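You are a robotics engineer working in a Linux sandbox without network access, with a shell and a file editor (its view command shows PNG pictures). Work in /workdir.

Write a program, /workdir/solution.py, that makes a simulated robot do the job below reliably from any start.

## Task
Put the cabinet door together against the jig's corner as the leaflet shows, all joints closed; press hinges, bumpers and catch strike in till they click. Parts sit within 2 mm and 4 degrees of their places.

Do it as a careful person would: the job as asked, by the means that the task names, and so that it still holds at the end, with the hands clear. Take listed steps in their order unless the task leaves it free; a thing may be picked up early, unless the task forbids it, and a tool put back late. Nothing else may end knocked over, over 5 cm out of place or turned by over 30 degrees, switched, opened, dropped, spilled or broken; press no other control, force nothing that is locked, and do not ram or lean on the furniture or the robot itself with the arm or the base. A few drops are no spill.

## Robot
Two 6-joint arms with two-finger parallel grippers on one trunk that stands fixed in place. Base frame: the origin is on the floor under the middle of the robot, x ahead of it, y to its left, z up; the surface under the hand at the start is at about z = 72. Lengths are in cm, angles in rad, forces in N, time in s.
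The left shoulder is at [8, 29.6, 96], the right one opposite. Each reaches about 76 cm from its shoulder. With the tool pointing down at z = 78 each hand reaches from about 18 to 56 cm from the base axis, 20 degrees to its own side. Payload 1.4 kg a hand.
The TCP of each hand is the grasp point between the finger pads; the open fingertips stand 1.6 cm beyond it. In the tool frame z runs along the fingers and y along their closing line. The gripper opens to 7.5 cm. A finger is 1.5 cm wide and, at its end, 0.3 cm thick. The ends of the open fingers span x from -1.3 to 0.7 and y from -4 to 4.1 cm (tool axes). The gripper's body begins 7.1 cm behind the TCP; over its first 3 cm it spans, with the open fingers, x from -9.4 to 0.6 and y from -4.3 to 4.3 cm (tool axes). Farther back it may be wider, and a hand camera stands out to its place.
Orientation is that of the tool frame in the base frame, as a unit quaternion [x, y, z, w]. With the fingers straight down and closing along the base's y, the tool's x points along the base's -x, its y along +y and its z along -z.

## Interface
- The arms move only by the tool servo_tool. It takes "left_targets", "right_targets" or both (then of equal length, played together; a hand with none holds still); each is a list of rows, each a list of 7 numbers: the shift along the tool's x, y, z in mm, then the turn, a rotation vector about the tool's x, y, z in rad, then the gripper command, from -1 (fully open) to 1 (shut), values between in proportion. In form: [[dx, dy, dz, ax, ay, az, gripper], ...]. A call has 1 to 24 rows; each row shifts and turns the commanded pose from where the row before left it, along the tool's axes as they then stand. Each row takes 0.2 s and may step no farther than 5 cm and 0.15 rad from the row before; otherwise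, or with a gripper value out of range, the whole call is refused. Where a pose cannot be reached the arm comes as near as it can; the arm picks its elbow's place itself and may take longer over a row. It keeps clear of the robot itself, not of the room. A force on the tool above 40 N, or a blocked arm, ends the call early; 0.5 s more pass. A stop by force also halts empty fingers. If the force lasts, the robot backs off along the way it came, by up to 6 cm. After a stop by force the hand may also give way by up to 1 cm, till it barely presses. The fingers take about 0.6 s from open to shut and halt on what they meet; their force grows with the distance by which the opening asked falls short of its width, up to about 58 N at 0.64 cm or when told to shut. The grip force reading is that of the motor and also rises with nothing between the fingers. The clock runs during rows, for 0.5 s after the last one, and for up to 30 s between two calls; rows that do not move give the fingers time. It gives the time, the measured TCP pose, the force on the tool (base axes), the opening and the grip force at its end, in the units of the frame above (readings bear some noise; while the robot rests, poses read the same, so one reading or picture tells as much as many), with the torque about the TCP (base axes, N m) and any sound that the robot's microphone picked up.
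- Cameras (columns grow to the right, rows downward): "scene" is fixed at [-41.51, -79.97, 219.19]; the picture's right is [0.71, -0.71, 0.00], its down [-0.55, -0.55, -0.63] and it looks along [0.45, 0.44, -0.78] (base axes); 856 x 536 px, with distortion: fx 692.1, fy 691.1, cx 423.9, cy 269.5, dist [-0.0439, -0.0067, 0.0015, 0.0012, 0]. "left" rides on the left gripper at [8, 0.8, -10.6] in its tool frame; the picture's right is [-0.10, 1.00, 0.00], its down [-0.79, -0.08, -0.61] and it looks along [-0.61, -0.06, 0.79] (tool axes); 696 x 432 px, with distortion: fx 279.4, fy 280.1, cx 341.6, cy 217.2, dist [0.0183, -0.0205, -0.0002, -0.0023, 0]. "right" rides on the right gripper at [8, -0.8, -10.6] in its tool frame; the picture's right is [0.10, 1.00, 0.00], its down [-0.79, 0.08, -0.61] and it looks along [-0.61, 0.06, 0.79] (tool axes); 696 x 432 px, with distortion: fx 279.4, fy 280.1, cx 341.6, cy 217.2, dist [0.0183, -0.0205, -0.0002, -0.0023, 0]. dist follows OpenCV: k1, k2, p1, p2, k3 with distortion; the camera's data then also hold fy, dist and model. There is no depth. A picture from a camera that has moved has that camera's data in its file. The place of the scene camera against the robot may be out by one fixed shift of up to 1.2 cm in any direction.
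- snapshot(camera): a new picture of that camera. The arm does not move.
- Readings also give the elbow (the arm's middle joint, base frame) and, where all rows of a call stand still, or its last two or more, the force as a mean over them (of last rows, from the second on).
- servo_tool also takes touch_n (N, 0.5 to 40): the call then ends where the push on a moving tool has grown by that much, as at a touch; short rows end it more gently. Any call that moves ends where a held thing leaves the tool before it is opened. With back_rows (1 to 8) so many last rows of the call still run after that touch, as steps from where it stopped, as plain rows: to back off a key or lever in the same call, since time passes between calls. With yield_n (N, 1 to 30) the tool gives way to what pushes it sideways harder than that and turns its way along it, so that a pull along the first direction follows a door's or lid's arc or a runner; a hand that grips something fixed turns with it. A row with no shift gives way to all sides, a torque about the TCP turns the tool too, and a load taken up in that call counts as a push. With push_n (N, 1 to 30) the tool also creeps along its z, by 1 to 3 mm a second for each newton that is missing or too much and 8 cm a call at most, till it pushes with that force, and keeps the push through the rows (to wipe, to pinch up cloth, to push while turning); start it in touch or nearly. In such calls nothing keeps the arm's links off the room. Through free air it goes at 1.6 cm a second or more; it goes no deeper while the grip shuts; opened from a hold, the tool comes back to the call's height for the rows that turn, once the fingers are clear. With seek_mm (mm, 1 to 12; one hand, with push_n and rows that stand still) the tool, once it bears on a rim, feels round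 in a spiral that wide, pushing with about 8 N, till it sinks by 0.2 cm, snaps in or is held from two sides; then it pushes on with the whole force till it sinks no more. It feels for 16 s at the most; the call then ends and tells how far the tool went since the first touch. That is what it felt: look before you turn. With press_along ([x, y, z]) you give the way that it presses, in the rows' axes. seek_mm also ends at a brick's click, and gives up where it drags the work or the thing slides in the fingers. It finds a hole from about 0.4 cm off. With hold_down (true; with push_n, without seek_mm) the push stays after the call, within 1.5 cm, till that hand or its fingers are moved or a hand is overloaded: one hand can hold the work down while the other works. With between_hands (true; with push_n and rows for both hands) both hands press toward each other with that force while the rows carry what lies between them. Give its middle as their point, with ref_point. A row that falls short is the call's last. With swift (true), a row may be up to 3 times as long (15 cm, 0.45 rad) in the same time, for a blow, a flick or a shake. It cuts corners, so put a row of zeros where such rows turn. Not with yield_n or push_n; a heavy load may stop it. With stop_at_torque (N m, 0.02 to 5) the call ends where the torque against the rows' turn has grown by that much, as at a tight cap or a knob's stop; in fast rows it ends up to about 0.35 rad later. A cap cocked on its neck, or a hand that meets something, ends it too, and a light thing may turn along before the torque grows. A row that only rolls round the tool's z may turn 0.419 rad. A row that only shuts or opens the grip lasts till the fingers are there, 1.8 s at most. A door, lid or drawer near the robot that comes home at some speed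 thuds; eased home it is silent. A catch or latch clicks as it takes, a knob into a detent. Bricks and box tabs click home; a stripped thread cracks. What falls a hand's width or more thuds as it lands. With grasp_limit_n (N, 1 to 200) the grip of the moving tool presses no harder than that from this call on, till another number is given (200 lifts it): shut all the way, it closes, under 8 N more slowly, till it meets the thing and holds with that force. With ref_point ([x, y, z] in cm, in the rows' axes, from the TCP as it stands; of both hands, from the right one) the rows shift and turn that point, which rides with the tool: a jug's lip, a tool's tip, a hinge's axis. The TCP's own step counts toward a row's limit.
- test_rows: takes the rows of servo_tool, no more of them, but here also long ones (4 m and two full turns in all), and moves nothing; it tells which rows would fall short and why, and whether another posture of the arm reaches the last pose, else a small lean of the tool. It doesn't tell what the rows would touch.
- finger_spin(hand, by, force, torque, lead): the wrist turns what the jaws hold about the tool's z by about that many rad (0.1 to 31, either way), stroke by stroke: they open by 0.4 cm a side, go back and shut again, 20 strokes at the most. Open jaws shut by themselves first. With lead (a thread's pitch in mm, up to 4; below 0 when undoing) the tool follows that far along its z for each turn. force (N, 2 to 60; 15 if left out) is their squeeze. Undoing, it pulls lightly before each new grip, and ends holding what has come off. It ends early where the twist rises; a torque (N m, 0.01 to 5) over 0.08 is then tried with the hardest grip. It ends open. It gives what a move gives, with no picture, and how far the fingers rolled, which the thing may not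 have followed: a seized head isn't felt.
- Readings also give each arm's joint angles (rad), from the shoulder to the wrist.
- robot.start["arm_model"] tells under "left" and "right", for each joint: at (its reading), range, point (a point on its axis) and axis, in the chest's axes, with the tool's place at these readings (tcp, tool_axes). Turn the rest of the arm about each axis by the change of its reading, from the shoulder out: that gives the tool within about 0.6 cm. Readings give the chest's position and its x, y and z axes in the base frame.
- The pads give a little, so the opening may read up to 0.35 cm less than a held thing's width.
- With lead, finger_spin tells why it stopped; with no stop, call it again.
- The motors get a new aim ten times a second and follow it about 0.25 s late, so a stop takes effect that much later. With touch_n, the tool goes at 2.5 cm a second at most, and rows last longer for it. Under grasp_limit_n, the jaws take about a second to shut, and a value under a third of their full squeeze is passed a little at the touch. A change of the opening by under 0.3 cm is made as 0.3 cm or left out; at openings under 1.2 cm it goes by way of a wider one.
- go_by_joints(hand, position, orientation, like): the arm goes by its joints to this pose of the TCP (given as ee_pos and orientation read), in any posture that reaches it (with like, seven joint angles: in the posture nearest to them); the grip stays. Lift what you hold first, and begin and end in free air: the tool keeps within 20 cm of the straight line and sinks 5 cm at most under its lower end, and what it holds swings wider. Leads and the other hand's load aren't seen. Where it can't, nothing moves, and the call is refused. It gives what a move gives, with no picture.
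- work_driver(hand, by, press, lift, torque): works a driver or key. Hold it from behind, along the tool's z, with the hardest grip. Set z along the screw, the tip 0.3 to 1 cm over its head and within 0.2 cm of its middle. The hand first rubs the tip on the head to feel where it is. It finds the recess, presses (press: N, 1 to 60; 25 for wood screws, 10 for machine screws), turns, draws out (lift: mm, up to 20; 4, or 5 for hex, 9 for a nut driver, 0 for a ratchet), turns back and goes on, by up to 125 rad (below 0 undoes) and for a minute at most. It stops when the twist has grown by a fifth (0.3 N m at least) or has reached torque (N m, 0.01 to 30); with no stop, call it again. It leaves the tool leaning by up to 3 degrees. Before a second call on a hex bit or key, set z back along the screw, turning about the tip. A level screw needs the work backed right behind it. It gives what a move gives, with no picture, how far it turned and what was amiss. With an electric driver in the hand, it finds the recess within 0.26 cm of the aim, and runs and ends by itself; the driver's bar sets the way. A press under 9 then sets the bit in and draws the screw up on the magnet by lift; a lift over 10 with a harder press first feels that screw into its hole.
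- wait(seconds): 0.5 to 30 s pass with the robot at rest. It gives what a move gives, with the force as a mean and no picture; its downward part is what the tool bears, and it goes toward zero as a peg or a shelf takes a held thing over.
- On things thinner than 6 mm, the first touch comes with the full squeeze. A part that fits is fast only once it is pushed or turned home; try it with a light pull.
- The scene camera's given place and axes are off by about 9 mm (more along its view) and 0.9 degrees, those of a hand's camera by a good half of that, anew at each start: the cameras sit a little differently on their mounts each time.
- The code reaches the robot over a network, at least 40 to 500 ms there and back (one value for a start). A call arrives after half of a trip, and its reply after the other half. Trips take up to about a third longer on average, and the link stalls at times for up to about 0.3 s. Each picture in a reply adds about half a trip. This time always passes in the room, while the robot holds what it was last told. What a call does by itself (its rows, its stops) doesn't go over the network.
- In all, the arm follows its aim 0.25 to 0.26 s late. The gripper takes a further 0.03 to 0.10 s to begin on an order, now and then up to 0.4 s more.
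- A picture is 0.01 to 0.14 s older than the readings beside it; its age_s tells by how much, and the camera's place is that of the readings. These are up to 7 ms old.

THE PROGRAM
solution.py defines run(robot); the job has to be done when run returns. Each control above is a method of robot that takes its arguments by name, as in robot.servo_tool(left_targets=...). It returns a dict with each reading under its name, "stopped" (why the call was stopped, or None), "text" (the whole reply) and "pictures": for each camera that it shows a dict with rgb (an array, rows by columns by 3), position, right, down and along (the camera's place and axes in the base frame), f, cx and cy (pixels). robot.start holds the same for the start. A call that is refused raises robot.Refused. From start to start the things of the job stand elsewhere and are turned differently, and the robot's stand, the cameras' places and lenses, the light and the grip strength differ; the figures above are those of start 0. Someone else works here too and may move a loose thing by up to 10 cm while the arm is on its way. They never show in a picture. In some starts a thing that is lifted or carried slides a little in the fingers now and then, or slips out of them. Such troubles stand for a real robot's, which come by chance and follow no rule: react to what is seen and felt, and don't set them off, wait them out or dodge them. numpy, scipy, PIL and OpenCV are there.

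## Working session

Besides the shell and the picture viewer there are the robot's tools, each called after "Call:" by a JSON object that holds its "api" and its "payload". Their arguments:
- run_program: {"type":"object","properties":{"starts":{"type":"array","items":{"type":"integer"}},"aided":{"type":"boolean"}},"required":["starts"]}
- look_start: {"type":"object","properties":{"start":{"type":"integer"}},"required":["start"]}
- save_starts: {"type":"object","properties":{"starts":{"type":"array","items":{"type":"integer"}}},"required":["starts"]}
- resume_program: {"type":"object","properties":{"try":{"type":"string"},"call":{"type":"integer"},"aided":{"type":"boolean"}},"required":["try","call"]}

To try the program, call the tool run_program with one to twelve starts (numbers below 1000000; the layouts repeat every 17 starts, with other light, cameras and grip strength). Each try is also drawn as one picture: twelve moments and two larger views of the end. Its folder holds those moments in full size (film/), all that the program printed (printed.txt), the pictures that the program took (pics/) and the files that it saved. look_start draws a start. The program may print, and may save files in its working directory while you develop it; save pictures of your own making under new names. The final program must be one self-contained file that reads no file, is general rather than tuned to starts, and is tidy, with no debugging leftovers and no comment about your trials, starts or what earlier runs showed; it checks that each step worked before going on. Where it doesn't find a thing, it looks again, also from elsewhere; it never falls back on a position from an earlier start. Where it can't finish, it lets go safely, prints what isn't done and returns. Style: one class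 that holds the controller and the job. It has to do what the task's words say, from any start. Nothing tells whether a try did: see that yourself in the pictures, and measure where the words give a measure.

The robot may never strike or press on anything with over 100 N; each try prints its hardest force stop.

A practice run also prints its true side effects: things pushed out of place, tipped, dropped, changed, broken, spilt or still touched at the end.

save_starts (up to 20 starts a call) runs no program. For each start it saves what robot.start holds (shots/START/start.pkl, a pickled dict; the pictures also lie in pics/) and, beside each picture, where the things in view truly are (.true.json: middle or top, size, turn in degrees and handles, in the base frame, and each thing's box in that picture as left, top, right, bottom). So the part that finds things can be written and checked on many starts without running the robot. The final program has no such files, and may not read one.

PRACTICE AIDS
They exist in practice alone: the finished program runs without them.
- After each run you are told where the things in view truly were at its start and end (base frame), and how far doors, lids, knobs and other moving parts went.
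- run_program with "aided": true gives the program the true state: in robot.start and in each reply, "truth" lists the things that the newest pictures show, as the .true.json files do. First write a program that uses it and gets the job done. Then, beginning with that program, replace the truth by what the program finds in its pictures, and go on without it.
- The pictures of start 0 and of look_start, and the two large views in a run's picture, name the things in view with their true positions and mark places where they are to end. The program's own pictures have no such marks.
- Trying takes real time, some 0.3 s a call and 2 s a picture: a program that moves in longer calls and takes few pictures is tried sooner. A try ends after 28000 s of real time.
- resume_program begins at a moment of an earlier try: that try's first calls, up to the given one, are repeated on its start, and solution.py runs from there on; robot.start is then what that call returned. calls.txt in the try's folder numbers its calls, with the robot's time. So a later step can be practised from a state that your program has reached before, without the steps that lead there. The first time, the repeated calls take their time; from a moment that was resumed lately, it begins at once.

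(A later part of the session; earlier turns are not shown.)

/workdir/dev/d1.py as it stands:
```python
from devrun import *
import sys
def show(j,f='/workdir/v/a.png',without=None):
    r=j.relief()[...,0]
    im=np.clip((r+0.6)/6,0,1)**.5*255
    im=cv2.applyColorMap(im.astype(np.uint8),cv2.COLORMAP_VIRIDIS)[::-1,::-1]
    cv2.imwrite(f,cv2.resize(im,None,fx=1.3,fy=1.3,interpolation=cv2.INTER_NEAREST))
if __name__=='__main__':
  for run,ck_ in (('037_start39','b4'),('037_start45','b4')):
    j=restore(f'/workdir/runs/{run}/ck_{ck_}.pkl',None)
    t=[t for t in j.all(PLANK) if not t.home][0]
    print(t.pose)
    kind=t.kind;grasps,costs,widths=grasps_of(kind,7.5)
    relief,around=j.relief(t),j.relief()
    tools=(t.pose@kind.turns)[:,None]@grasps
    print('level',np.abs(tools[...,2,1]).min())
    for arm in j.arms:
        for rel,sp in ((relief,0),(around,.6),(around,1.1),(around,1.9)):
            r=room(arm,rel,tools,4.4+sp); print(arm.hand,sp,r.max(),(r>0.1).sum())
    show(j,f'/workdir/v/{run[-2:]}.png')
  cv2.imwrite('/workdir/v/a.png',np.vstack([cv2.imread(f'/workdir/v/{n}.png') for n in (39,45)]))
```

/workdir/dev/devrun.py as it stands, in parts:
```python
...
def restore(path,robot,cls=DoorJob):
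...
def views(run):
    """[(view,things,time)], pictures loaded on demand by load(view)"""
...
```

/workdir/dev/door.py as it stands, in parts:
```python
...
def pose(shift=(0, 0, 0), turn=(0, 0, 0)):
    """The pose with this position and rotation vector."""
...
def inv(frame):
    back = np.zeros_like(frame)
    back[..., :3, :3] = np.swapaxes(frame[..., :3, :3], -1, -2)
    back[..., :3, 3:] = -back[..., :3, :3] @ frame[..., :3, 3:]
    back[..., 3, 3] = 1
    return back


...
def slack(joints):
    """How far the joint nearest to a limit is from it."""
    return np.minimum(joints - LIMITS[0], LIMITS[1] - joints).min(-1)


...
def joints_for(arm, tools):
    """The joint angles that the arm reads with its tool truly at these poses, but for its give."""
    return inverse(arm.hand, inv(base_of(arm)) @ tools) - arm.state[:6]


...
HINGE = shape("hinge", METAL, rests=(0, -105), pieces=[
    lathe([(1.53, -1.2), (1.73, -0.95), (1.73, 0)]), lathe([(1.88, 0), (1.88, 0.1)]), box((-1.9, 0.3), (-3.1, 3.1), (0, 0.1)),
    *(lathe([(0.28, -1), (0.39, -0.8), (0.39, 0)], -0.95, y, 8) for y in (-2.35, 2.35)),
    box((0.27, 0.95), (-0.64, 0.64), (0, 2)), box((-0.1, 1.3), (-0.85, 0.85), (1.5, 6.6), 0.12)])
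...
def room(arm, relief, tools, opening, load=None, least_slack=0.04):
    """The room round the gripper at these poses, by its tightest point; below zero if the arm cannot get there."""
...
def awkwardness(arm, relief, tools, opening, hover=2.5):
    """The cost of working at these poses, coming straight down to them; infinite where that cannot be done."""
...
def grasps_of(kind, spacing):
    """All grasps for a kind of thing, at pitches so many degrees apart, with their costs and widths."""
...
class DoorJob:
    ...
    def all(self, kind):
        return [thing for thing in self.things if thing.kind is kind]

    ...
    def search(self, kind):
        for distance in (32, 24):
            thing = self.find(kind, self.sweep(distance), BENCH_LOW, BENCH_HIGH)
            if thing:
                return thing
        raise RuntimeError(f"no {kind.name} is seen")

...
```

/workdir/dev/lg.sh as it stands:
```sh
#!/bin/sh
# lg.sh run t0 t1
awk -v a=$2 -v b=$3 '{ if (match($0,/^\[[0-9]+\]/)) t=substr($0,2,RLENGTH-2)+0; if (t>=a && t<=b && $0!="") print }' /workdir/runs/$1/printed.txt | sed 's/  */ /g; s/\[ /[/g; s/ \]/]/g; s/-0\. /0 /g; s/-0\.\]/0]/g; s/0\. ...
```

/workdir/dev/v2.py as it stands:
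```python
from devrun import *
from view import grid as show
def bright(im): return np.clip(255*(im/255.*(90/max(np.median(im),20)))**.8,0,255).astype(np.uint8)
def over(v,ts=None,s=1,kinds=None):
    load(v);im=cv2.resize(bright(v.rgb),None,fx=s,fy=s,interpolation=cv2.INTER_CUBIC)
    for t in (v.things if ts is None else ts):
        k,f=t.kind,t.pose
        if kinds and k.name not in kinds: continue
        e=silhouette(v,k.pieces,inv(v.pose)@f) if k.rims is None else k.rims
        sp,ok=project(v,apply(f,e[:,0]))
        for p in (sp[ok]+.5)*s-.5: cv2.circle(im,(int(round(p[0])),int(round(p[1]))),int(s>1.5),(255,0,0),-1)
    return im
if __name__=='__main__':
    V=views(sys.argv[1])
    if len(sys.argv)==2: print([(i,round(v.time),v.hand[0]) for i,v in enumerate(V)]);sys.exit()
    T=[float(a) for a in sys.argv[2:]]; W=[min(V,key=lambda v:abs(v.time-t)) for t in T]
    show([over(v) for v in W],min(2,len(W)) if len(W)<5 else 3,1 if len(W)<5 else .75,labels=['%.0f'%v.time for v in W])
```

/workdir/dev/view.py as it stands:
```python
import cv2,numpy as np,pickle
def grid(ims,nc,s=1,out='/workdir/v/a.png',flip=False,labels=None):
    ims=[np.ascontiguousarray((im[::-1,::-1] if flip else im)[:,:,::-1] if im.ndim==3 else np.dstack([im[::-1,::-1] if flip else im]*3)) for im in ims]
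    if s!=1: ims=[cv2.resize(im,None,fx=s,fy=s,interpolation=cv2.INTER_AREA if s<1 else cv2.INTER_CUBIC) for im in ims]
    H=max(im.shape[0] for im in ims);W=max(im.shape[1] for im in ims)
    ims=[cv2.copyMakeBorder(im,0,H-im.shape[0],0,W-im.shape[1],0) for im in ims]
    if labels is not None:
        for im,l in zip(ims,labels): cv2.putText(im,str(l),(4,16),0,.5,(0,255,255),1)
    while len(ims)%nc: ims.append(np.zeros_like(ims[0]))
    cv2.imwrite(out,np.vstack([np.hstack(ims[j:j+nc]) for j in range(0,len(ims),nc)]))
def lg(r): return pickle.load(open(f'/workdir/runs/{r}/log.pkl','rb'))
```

View /workdir/v/a.png

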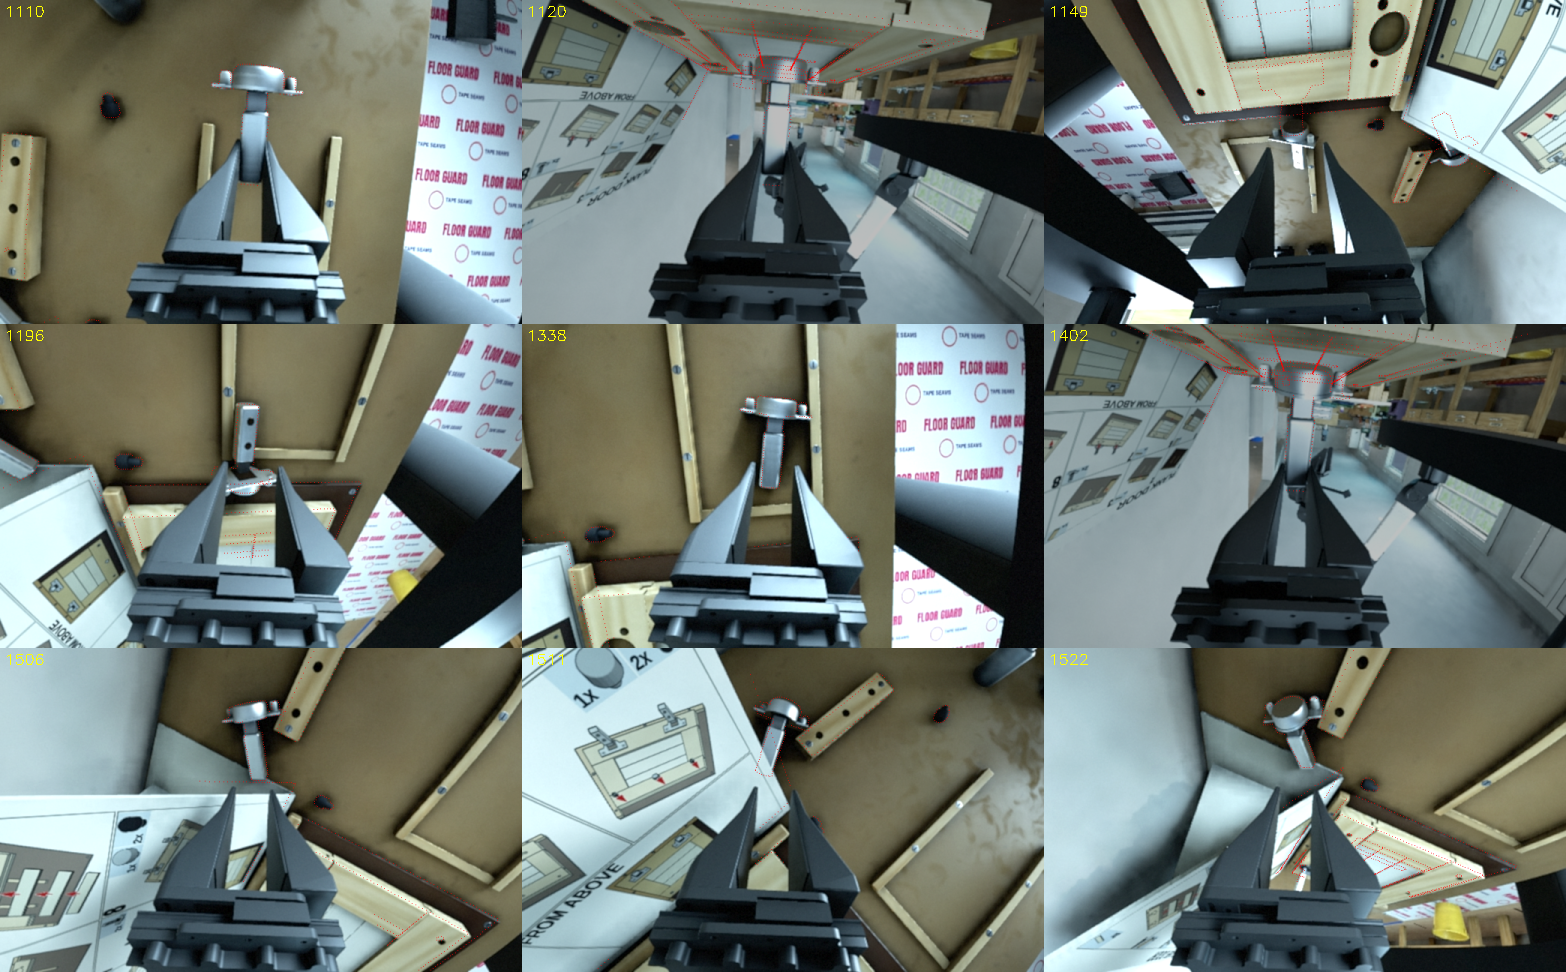

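```bash
cd /workdir/dev; cat > d4.py <<'E'
from devrun import *
from d1 import show
j=restore('/workdir/runs/040_start63/ck_x.pkl',None)
t=[t for t in j.all(HINGE) if not t.home][0]
print(t.pose, j.wall)
relief,around=j.relief(t),j.relief()
grasps,costs,widths=grasps_of(HINGE,3)
tools=t.pose@grasps
for w in np.unique(widths):
  m=(widths==w)&(np.abs(tools[:,2,1])<.3)
  for arm in j.arms:
    s=slack(joints_for(arm,tools[m]))
    print(w,arm.hand,m.sum(),'reach',(s>.04).sum())
    for name,rel,sp in (('rel',relief,0),('ar',around,.6),('ar',around,1.1),('ar',around,1.9)):
        r=room(arm,rel,tools[m],w+sp); print('   ',name,sp,r.max(),(r>0.1).sum(), np.isfinite(awkwardness(arm,rel,tools[m],w+sp)).sum())
show(j)
E
python3 d4.py; ../dev/lg.sh 040_start57 1841 1960 190; ../dev/lg.sh 040_start52 205 300 190
```

```text
[[ -0.11   0.85  -0.52  10.3 ]
 [  0.24   0.53   0.81 -37.95]
 [  0.96  -0.04  -0.26   1.32]
 [  0.     0.     0.     1.  ]] 20.75
1.25 left 622 reach 0
    rel 0 -1.0 0 0
    ar 0.6 -1.0 0 0
    ar 1.1 -1.0 0 0
    ar 1.9 -1.0 0 0
1.25 right 622 reach 111
    rel 0 0.26122671365737915 17 17
    ar 0.6 -1.0 0 0
    ar 1.1 0.0 0 0
    ar 1.9 0.0625 0 0
1.7 left 1332 reach 114
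    rel 0 -1.0 0 0
    ar 0.6 -1.0 0 0
    ar 1.1 -1.0 0 0
    ar 1.9 -1.0 0 0
1.7 right 1332 reach 0
    rel 0 -1.0 0 0
    ar 0.6 -1.0 0 0
    ar 1.1 -1.0 0 0
    ar 1.9 -1.0 0 0
[1841] plan bumper l inf = inf+2.4+inf+0.0 GOAL [-20.9 -2.5 1.9] 1.0 z [-0.71 0.7 0.] [0.01 0.61 0.79] cam 0.0 0.6 w 1.4 0.6 
[1841] plan bumper l inf = inf+2.4+inf+0.0 GOAL [-20.9 -2.5 1.9] 1.0 z [0.78 0.63 0.] [0.01 0.61 0.79] cam 0.0 0.6 w 1.4 0.6 
[1841] plan bumper r 40.2 = 8.3+1.6+1.2+29.1 stage [-9. -14. 1.9] 0.0 z [0.16 0.24 -0.96] [0.11 0.07 -0.99] cam -0.1 -0.1 w 1.4 0.6 
[1862] fit bumper 0.76 0.63 [0.15 0.05 0 0 0 0.02] [12.05 -35.98 0.05]
[1877] ground 0.23003567865667038
[1879] fit bumper 0.3 0.47 [-0.24 0.12 0 0 0 0.19] [11.82 -35.86 0.28]
[1902] FAILED RuntimeError("the fingers don't get round the bumper")
[1920] again bumper 0.75 [12. -35.81 -0.25]
[1920] FAILED RuntimeError('no hand gets the bumper to its place')
[1940] again bumper 0.73 [11.98 -35.96 -0.25]
[1940] FAILED RuntimeError('no hand gets the bumper to its place')
[1955] again bumper 0.79 [11.96 -35.98 -0.23]
[1955] FAILED RuntimeError('no hand gets the bumper to its place')
Not done: no hand gets the bumper to its place. Still to be fitted: bumper, bumper.
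CHECKPOINT x call 870 t 1962.5
 cpu 252 rss 333
 hinge stile [-2.75 -14. 0.95] z [0 0 1.] yaw 90
 catch stile [-19.99 -14.02 0.95] z [0 0 1.] yaw 89
 rail [-11.5 -2.5 0.95] z [0 0 1.] yaw 90
 rail [-11.5 -25.5 0.95] z [0 0 1.] yaw -90
 plank [-7.25 -14. 0.92] z [0 0 1.] yaw 90
 plank [-11.58 -14. 0.92] z [0 0 1.] yaw 90
 block [5.92 -44.43 0.15] z [0 0 1.] yaw 89
 hinge [-2.26 -22. 4.6] z [0 0 1.] yaw 90
 hinge [-2.26 -6. 4.6] z [0 0 1.] yaw 90
 bumper [11.86 -35.97 -0.23] z [-1. 0.06 0.] yaw 86
 bumper [-0.15 -51.94 0.18] z [0.24 0.97 0.] yaw -14
 catch strike [-20.99 -14.01 2.] z [0 0 1.] yaw 89
 plank [-15.9 -14. 0.92] z [0 0 1.] yaw 90
Traceback (most recent call last):
 File "/workdir/dev/door.py", line 2115, in run
 self.fit_hardware()
 ~~~~~~~~~~~~~~~~~^^
 File "/workdir/dev/door.py", line 2063, in fit_hardware
 self.attempt(self.mount, thing, stile, np.array(seat))
 ~~~~~~~~~~~~^^^^^^^^^^^^^^^^^^^^^^^^^^^^^^^^^^^^^^^^^^
 File "/workdir/dev/door.py", line 1977, in attempt
 return step(thing, *details)
 File "/workdir/dev/door.py", line 2031, in mount
 step = self.fetch(thing, pose([[0, 0, 0 if thing.kind is HINGE else 0.4]]) @ stile.pose @ pose(seat), np.zeros(1))
 File "/workdir/dev/door.py", line 1740, in fetch
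 raise RuntimeError(f"no hand gets the {thing.kind.name} to its place")
RuntimeError: no hand gets the bumper to its place
CHECKPOINT end call 873 t 1968.1
 cpu 252 rss 333
END cpu 253 wall 4712 home hcrrpphhcp
[206] plan bumper l 36.9 = 4.0+1.6+1.1+30.2 stage [-21.5 11.3 0.1] 0.0 z [-0.02 -0.13 -0.99] [-0.11 0.07 -0.99] cam 0.1 0.1 w 1.4 0.6 
[220] fit bumper 1.11 0.71 [0.13 0 0 0 0 0.03] [-5.36 -17.62 0.79]
[232] ground 0.37034826459087833
[233] fit bumper 0.72 0.61 [-0.14 -0.19 0 0 0 0.07] [-5.51 -17.82 1.16]
[245] closed 1.09 [-0.02 -0.07 0.03 0 0 0]
[248] fit bumper 0.32 0.51 [0 0.04 0.02 -0.01 0 0] [-5.47 -17.96 5.24]
[248] in hand True 1.09 [1.41 0 0.42]
 [252.9] TEXT stopped in row 13 (left hand): the held thing left the tool; the commanded pose is now the measured one
[253] STOPPED stopped in row 13 (left hand): the held thing left the tool; the commanded pose is now the measured one
[254] FAILED RuntimeError('the bumper has slipped out')
[255] STOPPED None
[270] again bumper 0.0 [-13.1 -1.34 3.88]
[270] find bumper 0.84 [-9.09 -0.95 0.93] [0 0 -1.]
[270] find bumper 0.02 [-25.24 -4.08 0.71] [0.32 -0.95 0.]
[270] find bumper 0.01 [-14.26 -9.47 1.32] [0.94 -0.34 0.]
[270] find bumper 0.0 [-16.8 -7.68 0.7] [0.28 0.96 0.]
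[270] FAILED RuntimeError('no hand gets the bumper to its place')
[295] again bumper 0.82 [-9.08 -0.82 1.02]
[295] FAILED RuntimeError('no hand gets the bumper to its place')
```

View /workdir/v/a.png

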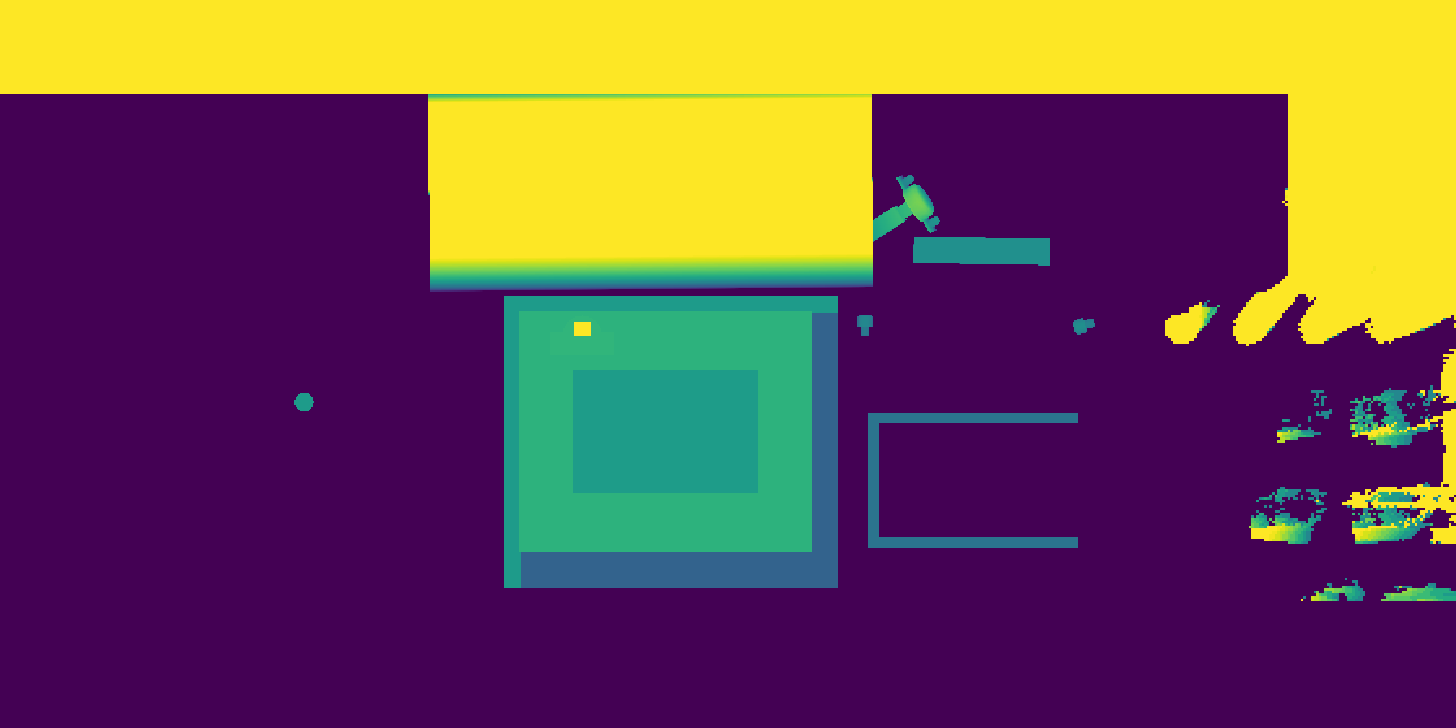

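```bash
cd /workdir/dev; cat v3.py; ../dev/lg.sh 040_start56 1482 1900 170 | grep -v -E "fit catch stile|anchor" | grep -v -E "swept|touched" | head -70
```

```text
from v2 import *
# crops round the fingertips: run times...
V=views(sys.argv[1]);T=[float(a) for a in sys.argv[2:]]; W=[min(V,key=lambda v:abs(v.time-t)) for t in T]
ims=[]
for v in W:
    im=over(v,s=3)[3*90:3*250,3*260:3*430].copy();cv2.putText(im,'%.0f'%v.time,(5,20),0,.7,(255,255,0),2);ims.append(im)
n=3
while len(ims)%n: ims.append(ims[0]*0)
cv2.imwrite('/workdir/v/a.png',np.vstack([np.hstack(ims[i:i+n]) for i in range(0,len(ims),n)])[:,:,::-1])
[1483] plan bumper l inf = inf+2.4+inf+0.0 GOAL [-21.1 -2.7 1.9] 1.0 z [-0.79 0.61 0.] [0 0.61 0.79] cam 0.0 0.6 w 1.4 0.6 
[1483] plan bumper l inf = inf+2.4+inf+0.0 GOAL [-21.1 -2.7 1.9] 1.0 z [0.59 -0.81 0.] [0 0.61 0.79] cam 0.0 0.6 w 1.4 0.6 
[1483] plan bumper l 23.6 = 12.9+2.3+8.4+0.0 GOAL [-21.1 -2.7 2.3] 1.0 z [0.71 0 -0.71] [-0.18 -0.68 -0.71] cam -0.7 0.7 w 1.4 1.1 
[1502] fit bumper 0.81 0.68 [0.15 0.27 0 0 0 -0.06] [-24.05 22.95 0.1]
[1524] ground -0.030474426319421766
[1525] fit bumper 0.39 0.68 [0.05 -0.06 0 0 0 0.05] [-24. 22.89 0.07]
[1543] closed 1.3 [0.12 0.24 0.01 0.01 0 0]
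[1547] fit bumper 0.6 0.68 [-0.01 0.01 -0.09 0 0 0.] [-23.73 23.8 4.]
[1547] in hand True 1.3 [0.98 0 1.57]
[1560] fit bumper 0.59 0.61 [0.01 0.06 -0.01 0 0 0.] [-20.98 -2.64 5.29]
[1560] in hand True 1.3 [0.92 0 1.58]
[1569] fit bumper 0.45 0.36 [0.05 0.21 0 0 0 0.] [-21.18 -3.39 2.64]
[1569] at [-0.93 -0.3 0.] way [0.26 0.97 0.] turn [-0.81 -0.09 0.15]
[1582] at [0.51 -0.24 0.01] way [0.26 0.97 0.] turn [-0.61 0.23 0.24]
[1593] wiggled [0.18 -0.05 -0.26]
[1595] wiggled [0.16 -0.09 -0.27]
[1598] wiggled [0.11 -0.11 -0.26]
[1600] wiggled [0.09 -0.14 -0.25]
[1602] wiggled [0.1 -0.07 -0.27]
[1604] wiggled [0.08 -0.06 -0.22]
[1606] wiggled [0.14 -0.1 -0.22]
[1607] at [0.16 -0.05 -0.29] way [0.26 0.97 0.] turn [-0.82 -2.96 0.1]
[1617] at [0.15 0.03 -0.29] way [0.26 0.97 0.] turn [0.25 -0.14 -0.3]
[1633] at [0.15 -0.04 -0.27] way [0.26 0.97 0.] turn [-1.07 0.7 -0.03]
[1649] at [0.14 0 -0.28] way [0.26 0.97 0.] turn [-1.24 0.62 -0.05]
[1666] at [0.16 0.01 -0.27] way [0.26 0.97 0.] turn [-1.51 0.54 -0.02]
[1682] at [0.16 -0.04 -0.28] way [0.26 0.97 0.] turn [-1.58 0.93 0.08]
[1699] at [0.24 -0.02 -0.28] way [0.26 0.97 0.] turn [-1.59 0.57 0.3]
[1715] at [0.22 -0.01 -0.25] way [0.26 0.97 0.] turn [-1.36 0.69 0.13]
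[1729] at [0.99 0.25 0.04] way [0.26 0.97 0.] turn [-0.53 0.06 0.5]
[1742] FAILED RuntimeError("the bumper doesn't go into its hole")
[1755] fit bumper 0.46 0.5 [-0.03 0 -0.18 0 0 0.] [-24.16 22.83 3.05]
[1755] in hand True 1.3 [0.89 0 1.12]
[1763] put -0.0 [0.27 -0.12 0.01 -0.01 -0.01 0]
[1777] again bumper 0.84 [-23.9 22.55 -0.08]
[1777] plan bumper l 35.0 = 1.7+0.0+1.1+32.2 stage [-11.5 -11.7 1.9] 0.0 z [0 0 -1.] [0 0 -1.] cam -0.0 -0.0 w 1.4 1.9 
[1787] fit bumper 0.92 0.7 [0.19 0.12 0 0 0 0.01] [-23.71 22.67 -0.08]
[1797] ground 0.14385668950484398
[1798] fit bumper 0.88 0.83 [-0.12 0.04 0 0 0 -0.01] [-23.83 22.71 0.07]
[1805] closed 1.3 [-0.01 0.05 0 0 0 0.]
[1808] fit bumper 0.42 0.64 [0.08 0 0.05 0 0.01 0.] [-23.7 22.8 4.07]
[1808] in hand True 1.3 [1.23 0 0.68]
[1815] fit bumper 0.66 0.71 [0.01 0.02 -0.03 0.02 0 0.] [-11.39 -11.53 4.88]
[1815] in hand True 1.3 [1.24 -0.01 0.69]
[1819] put -0.02 [0.07 0.22 -0.02 0.01 0 0.]
[1824] plan bumper l 23.5 = 12.8+2.3+8.4+0.0 GOAL [-21.2 -2.6 2.3] 1.0 z [0 -0.71 -0.71] [-0.19 -0.68 -0.71] cam -0.7 0.7 w 1.4 0.6 
[1832] fit bumper 0.97 0.79 [-0.07 0.05 0 0 0 -0.03] [-11.45 -11.3 1.92]
[1844] ground -0.008332069523155905
[1845] fit bumper 0.35 0.76 [-0.06 -0.15 0 0 0 0.02] [-11.51 -11.44 1.91]
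[1852] closed 1.3 [-0.1 -0.03 -0.01 0 -0.01 0]
[1856] fit bumper 0.44 0.71 [0 0.01 -0.05 0 0 0] [-11.34 -11.48 6.03]
[1856] in hand True 1.3 [0.95 0 1.53]
[1869] fit bumper 0.53 0.51 [0.01 0.08 -0.01 0 0 0] [-21.24 -2.51 5.3]
[1869] in hand True 1.27 [0.87 0 1.55]
[1879] fit bumper 0.41 0.27 [0 0.01 0 0 0 0.] [-21.35 -3.31 2.64]
[1879] at [-0.98 -0.16 0.] way [0.26 0.97 0.] turn [-0.11 -0.14 -0.22]
[1893] fingertips 0 [0.07 0.25 -0.97] 4.3
[1900] fit bumper 0.78 0.59 [-0.04 0.02 0 0 0 0.] [-21.32 -2.43 1.9]
```

```bash
cd /workdir/dev; python3 v3.py 040_start51 1696 1713 1726 1741 2227 2253; cp ../v/a.png ../v/b1.png; python3 v3.py 040_start56 1525 1569 1607; python3 -c "
import cv2,numpy as np
cv2.imwrite('/workdir/v/a.png',np.vstack([cv2.imread('/workdir/v/b1.png'),cv2.imread('/workdir/v/a.png')]))"
```

```text
(no output)
```

View /workdir/v/a.png

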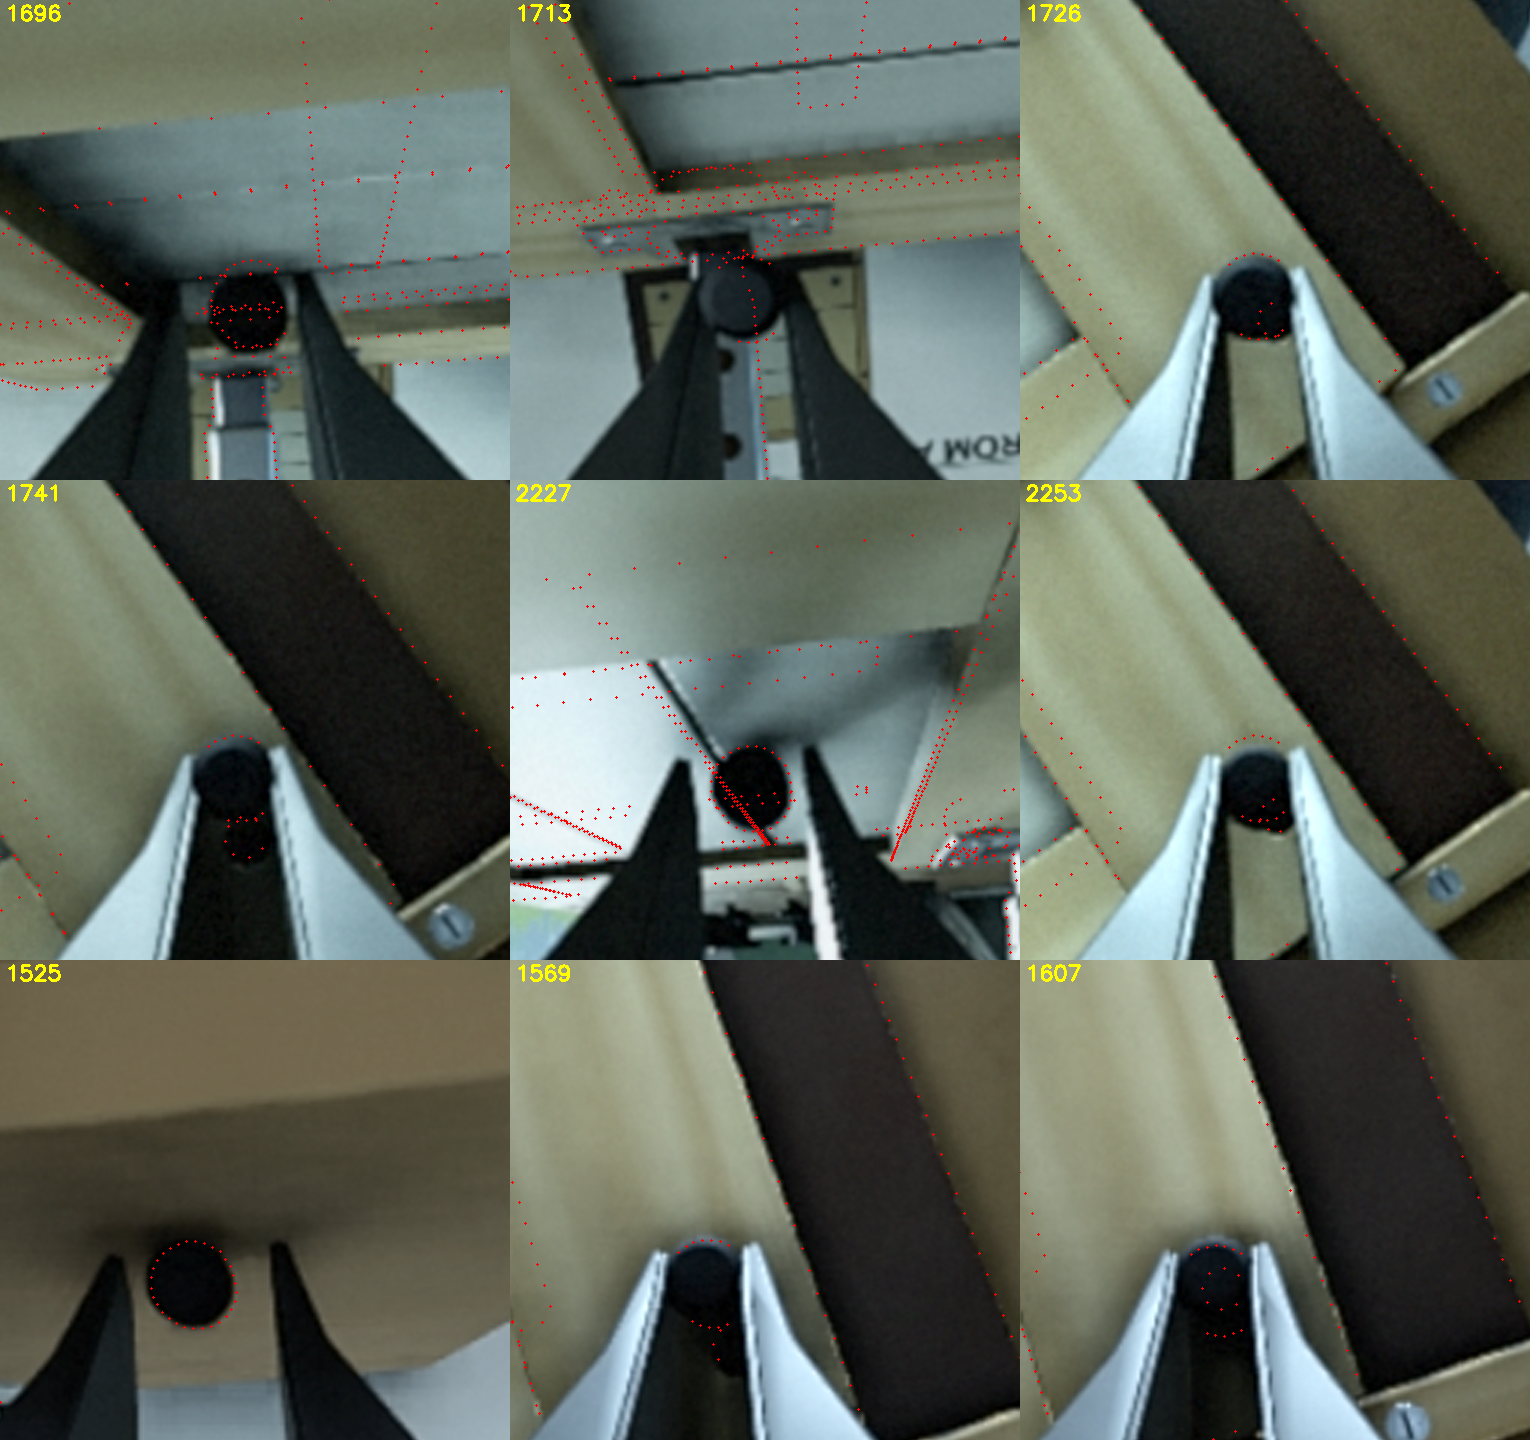

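```bash
cd /workdir/dev; python3 v2.py 040_start51 1945 1952 1957 1961 1980 1990 2025 2124 2136; python3 - <<'E'
from devrun import *
for v in views('040_start51'):
    if 1940<v.time<2000: print(round(v.time),v.hand,(v.pose@inv(v.mount))[:3,3],(v.pose@inv(v.mount))[:3,2])
E
```

```text
1941 left [  1.46 -16.77   6.76] [ 0.24 -0.06 -0.97]
1952 left [  2.75 -19.16   7.28] [-0.   -0.26 -0.97]
1957 left [  0.55 -25.83   6.56] [ 0.25 -0.06 -0.97]
1961 left [ -0.34 -26.25   6.02] [ 0.22  0.13 -0.97]
1969 left [-14.42  17.56  19.44] [-0.07  0.25 -0.96]
1973 left [ 3.87 16.69 18.8 ] [ 0.19  0.31 -0.93]
1978 left [-11.78 -11.58  19.28] [-0.  0. -1.]
1997 right [  3.01 -32.72  18.34] [ 0.36 -0.35 -0.87]
```

View /workdir/v/a.png

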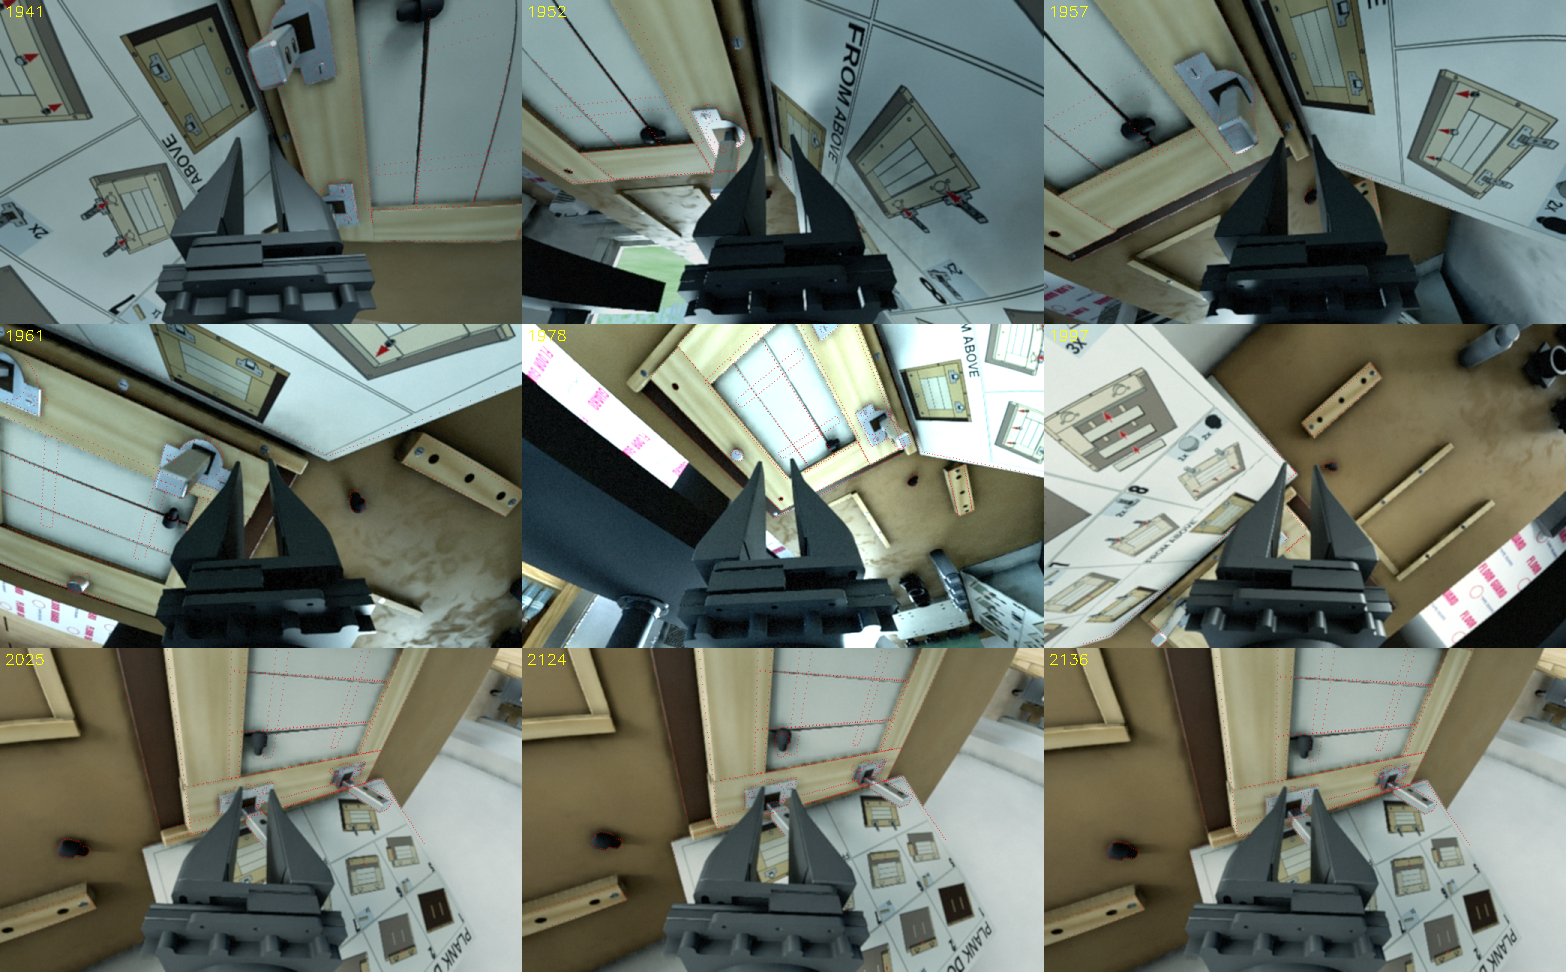

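```bash
cd /workdir; cp -r dev/src dev/src_bak8; python3 - <<'E'
import re,glob,numpy as np,collections
S=collections.defaultdict(list)
for f in sorted(glob.glob('runs/040_*/printed.txt')+glob.glob('runs/037_*/printed.txt')):
    L=[re.sub(r'\s+',' ',l) for l in open(f)]
    for a,b,c in zip(L,L[1:],L[2:]):
        m=re.search(r'fit (plank|rail|hinge stile|catch stile) ([\d.]+)',b)
        if m:
            ctx='gauge' if 'anchor' in a else 'hand' if 'in hand' in c else 'other'
            S[m[1],ctx].append(float(m[2]))
        m=re.search(r'pushed \[(.*?)\]',b)
        if m:
            w=re.search(r'push (.*?) \[(.*?)\]',a)
            if w: S[w[1],'over'+('X' if float(w[2].split()[0]) else 'Y')].append(float(np.array(m[1].split(),float)[:3]@np.array(w[2].split(),float)))
        m=re.search(r'short ([-\d.]+)',b)
        if m and 'short' not in c: S['any','short'].append(float(m[1]))
        m=re.search(r'\] put ([-\d.]+)',b)
        if m: S['any','put'].append(float(m[1]))
        m=re.search(r'\] ground ([-\d.]+)',b)
        if m: S['any','ground'].append(float(m[1]))
for k,v in sorted(S.items()):
    v=np.sort(v); print(k,len(v),'low',v[:7].round(2),'med %.2f'%np.median(v),'high',v[-5:].round(2))
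E
grep -h SEATED runs/040_start5[1567]/printed.txt runs/040_start6[37]/printed.txt | sed 's/  */ /g' | awk '!s[$0]++' | cut -c1-75 | paste - - | head -40
```

```text
('any', 'ground') 34 low [-0.27 -0.18 -0.16 -0.15 -0.11 -0.1  -0.07] med 0.05 high [0.37 0.4  0.42 1.32 1.38]
('any', 'put') 171 low [-0.28 -0.23 -0.18 -0.17 -0.14 -0.13 -0.12] med 0.05 high [0.61 0.65 0.67 0.68 0.71]
('any', 'short') 85 low [-0.2  -0.16 -0.15 -0.15 -0.14 -0.14 -0.13] med -0.02 high [0.47 0.5  0.5  0.52 0.55]
('catch stile', 'gauge') 58 low [0.28 0.34 0.48 0.55 0.65 0.66 0.69] med 0.90 high [0.94 0.95 0.95 0.96 0.98]
('catch stile', 'hand') 26 low [0.75 0.85 0.85 0.86 0.87 0.88 0.88] med 0.89 high [0.92 0.92 0.93 0.93 0.93]
('catch stile', 'other') 93 low [0.17 0.24 0.25 0.25 0.26 0.26 0.26] med 0.84 high [0.95 0.95 0.95 0.96 0.96]
('catch stile', 'overX') 14 low [-0.33 -0.25 -0.07 -0.04 -0.02  0.05  0.05] med 0.06 high [0.08 0.09 0.15 0.23 0.52]
('catch stile', 'overY') 15 low [-0.21 -0.19 -0.12 -0.11 -0.08 -0.05 -0.05] med -0.03 high [0.05 0.06 0.11 0.16 0.24]
('hinge stile', 'gauge') 64 low [0.1  0.14 0.6  0.66 0.67 0.69 0.74] med 0.88 high [0.95 0.95 0.95 0.95 0.96]
('hinge stile', 'hand') 32 low [0.38 0.43 0.7  0.77 0.82 0.84 0.87] med 0.91 high [0.93 0.94 0.95 0.96 0.97]
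('hinge stile', 'other') 43 low [0.58 0.64 0.69 0.71 0.72 0.74 0.76] med 0.94 high [0.96 0.96 0.96 0.96 0.97]
('hinge stile', 'overX') 15 low [-0.22 -0.19 -0.18 -0.16 -0.15 -0.15 -0.14] med -0.14 high [-0.02  0.    0.02  0.38  0.4 ]
('hinge stile', 'overY') 32 low [-0.18 -0.18 -0.16 -0.15 -0.14 -0.14 -0.14] med -0.07 high [0.24 0.3  0.37 0.38 0.41]
('plank', 'gauge') 178 low [0.21 0.41 0.48 0.53 0.56 0.59 0.59] med 0.87 high [0.95 0.95 0.95 0.95 0.96]
('plank', 'hand') 85 low [0.35 0.5  0.74 0.74 0.75 0.78 0.79] med 0.90 high [0.94 0.94 0.94 0.94 0.94]
('plank', 'other') 43 low [0.56 0.61 0.86 0.9  0.91 0.91 0.92] med 0.95 high [0.95 0.95 0.95 0.95 0.96]
('plank', 'overY') 55 low [-0.08 -0.08 -0.08 -0.07 -0.05 -0.04 -0.04] med 0.20 high [0.38 0.4  0.41 0.41 1.34]
('rail', 'gauge') 109 low [0.39 0.41 0.41 0.42 0.46 0.46 0.48] med 0.91 high [0.94 0.94 0.94 0.94 0.94]
('rail', 'hand') 72 low [0.39 0.51 0.53 0.57 0.68 0.68 0.7 ] med 0.80 high [0.9  0.9  0.9  0.9  0.92]
('rail', 'other') 37 low [0.14 0.79 0.85 0.89 0.92 0.92 0.92] med 0.93 high [0.94 0.94 0.94 0.94 0.94]
('rail', 'overX') 45 low [-0.22 -0.2  -0.19 -0.13 -0.13 -0.13 -0.12] med 0.00 high [0.17 0.2  0.21 0.25 0.8 ]
('rail', 'overY') 15 low [-0.13 -0.12 -0.08 -0.07 -0.06 -0.05 -0.04] med -0.03 high [0.01 0.06 0.14 0.16 0.17]
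[346] SEATED hinge stile [-0.3 -0.07 0. 0. 0. -0.13]	[441] SEATED rail [-0.06 0.04 0. 0. 0. -0.18]
[534] SEATED plank [0.13 0.1 0. 0. 0. 1.03]	[628] SEATED plank [-0.09 0.14 0. 0. 0. 1.53]
[756] SEATED plank [ 0.03 -0.26 0. 0. 0. -0.14]	[934] SEATED rail [-0.09 0.1 0. 0. 0. 0.27]
[1152] SEATED catch stile [-0.02 -0.07 0. 0. 0. 0.05]	[620] SEATED hinge stile [ 0.05 -0.04 0. 0. 0. 0.01]
[706] SEATED rail [ 0.03 0.03 0. 0. 0. -0.03]	[806] SEATED plank [-0.11 -0.08 0. 0. 0. -0.82]
[949] SEATED plank [ 0.09 -0.09 0. 0. 0. -0.83]	[1068] SEATED plank [-0.02 -0.1 0. 0. 0. -0.77]
[1223] SEATED rail [0.03 0.1 0. 0. 0. 0.35]	[1325] SEATED catch stile [ 0.15 0.16 0. 0. 0. -0.1 ]
[2210] SEATED hinge stile [-0.06 -0.01 0. 0. 0. 0.27]	[2210] SEATED rail [-0.05 0.06 0. 0. 0. -0.06]
[2210] SEATED catch stile [ 0.13 -0.05 0. 0. 0. 0.18]	[370] SEATED hinge stile [-0.25 -0.07 0. 0. 0. -0.15]
[460] SEATED rail [ 0.01 -0.02 0. 0. 0. -0.09]	[552] SEATED plank [0.11 0.11 0. 0. 0. 1.22]
[648] SEATED plank [ 0.15 0.11 0. 0. 0. -0.22]	[762] SEATED plank [-0.02 0.05 0. 0. 0. -0.06]
[877] SEATED rail [-0.08 0.13 0. 0. 0. 0.16]	[974] SEATED catch stile [-0.1 0.04 0. 0. 0. 0.24]
[2179] SEATED hinge stile [-0.02 -0.02 0. 0. 0. 0.09]	[2179] SEATED rail [-0.03 0.1 0. 0. 0. 0.08]
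[2179] SEATED catch stile [-0.05 -0.07 0. 0. 0. -0.37]	[537] SEATED hinge stile [ 0.06 -0.02 0. 0. 0. 0.03]
[640] SEATED rail [ 0.05 0.06 0. 0. 0. -0.29]	[743] SEATED plank [-0.07 -0.09 0. 0. 0. 0.06]
[840] SEATED plank [0.04 0. 0. 0. 0. 0.41]	[1010] SEATED plank [-0.02 -0.11 0. 0. 0. 0.31]
[1170] SEATED rail [ 0.01 -0.45 0. 0. 0. 2.22]	[1183] SEATED rail [ 0.04 0.13 0. 0. 0. -0.02]
[1290] SEATED catch stile [ 0.02 0.07 0. 0. 0. -0.03]	[364] SEATED hinge stile [ 0.07 -0.08 0. 0. 0. -0.66]
[495] SEATED rail [-0.1 0.05 0. 0. 0. -0.2 ]	[600] SEATED plank [-0.01 0.14 0. 0. 0. 0.58]
[690] SEATED plank [-0.04 0.12 0. 0. 0. 0.6 ]	[800] SEATED plank [-0. 0.17 0. 0. 0. 0.02]
[920] SEATED rail [-0.09 0.12 0. 0. 0. 0.13]	[1015] SEATED catch stile [ 0.1 0.03 0. 0. 0. -0.62]
[496] SEATED hinge stile [ 0.07 -0.03 0. 0. 0. -0.29]	[596] SEATED rail [-0.12 0.03 0. 0. 0. -0.05]
[707] SEATED plank [ 0.05 0.17 0. 0. 0. -0.25]	[805] SEATED plank [-0.03 0.13 0. 0. 0. -0.1 ]
[937] SEATED plank [-0.16 0.16 0. 0. 0. 0.28]	[1127] SEATED rail [-0.08 0.14 0. 0. 0. 0.32]
[1228] SEATED catch stile [-0.09 -0.1 0. 0. 0. -0.3 ]	
```

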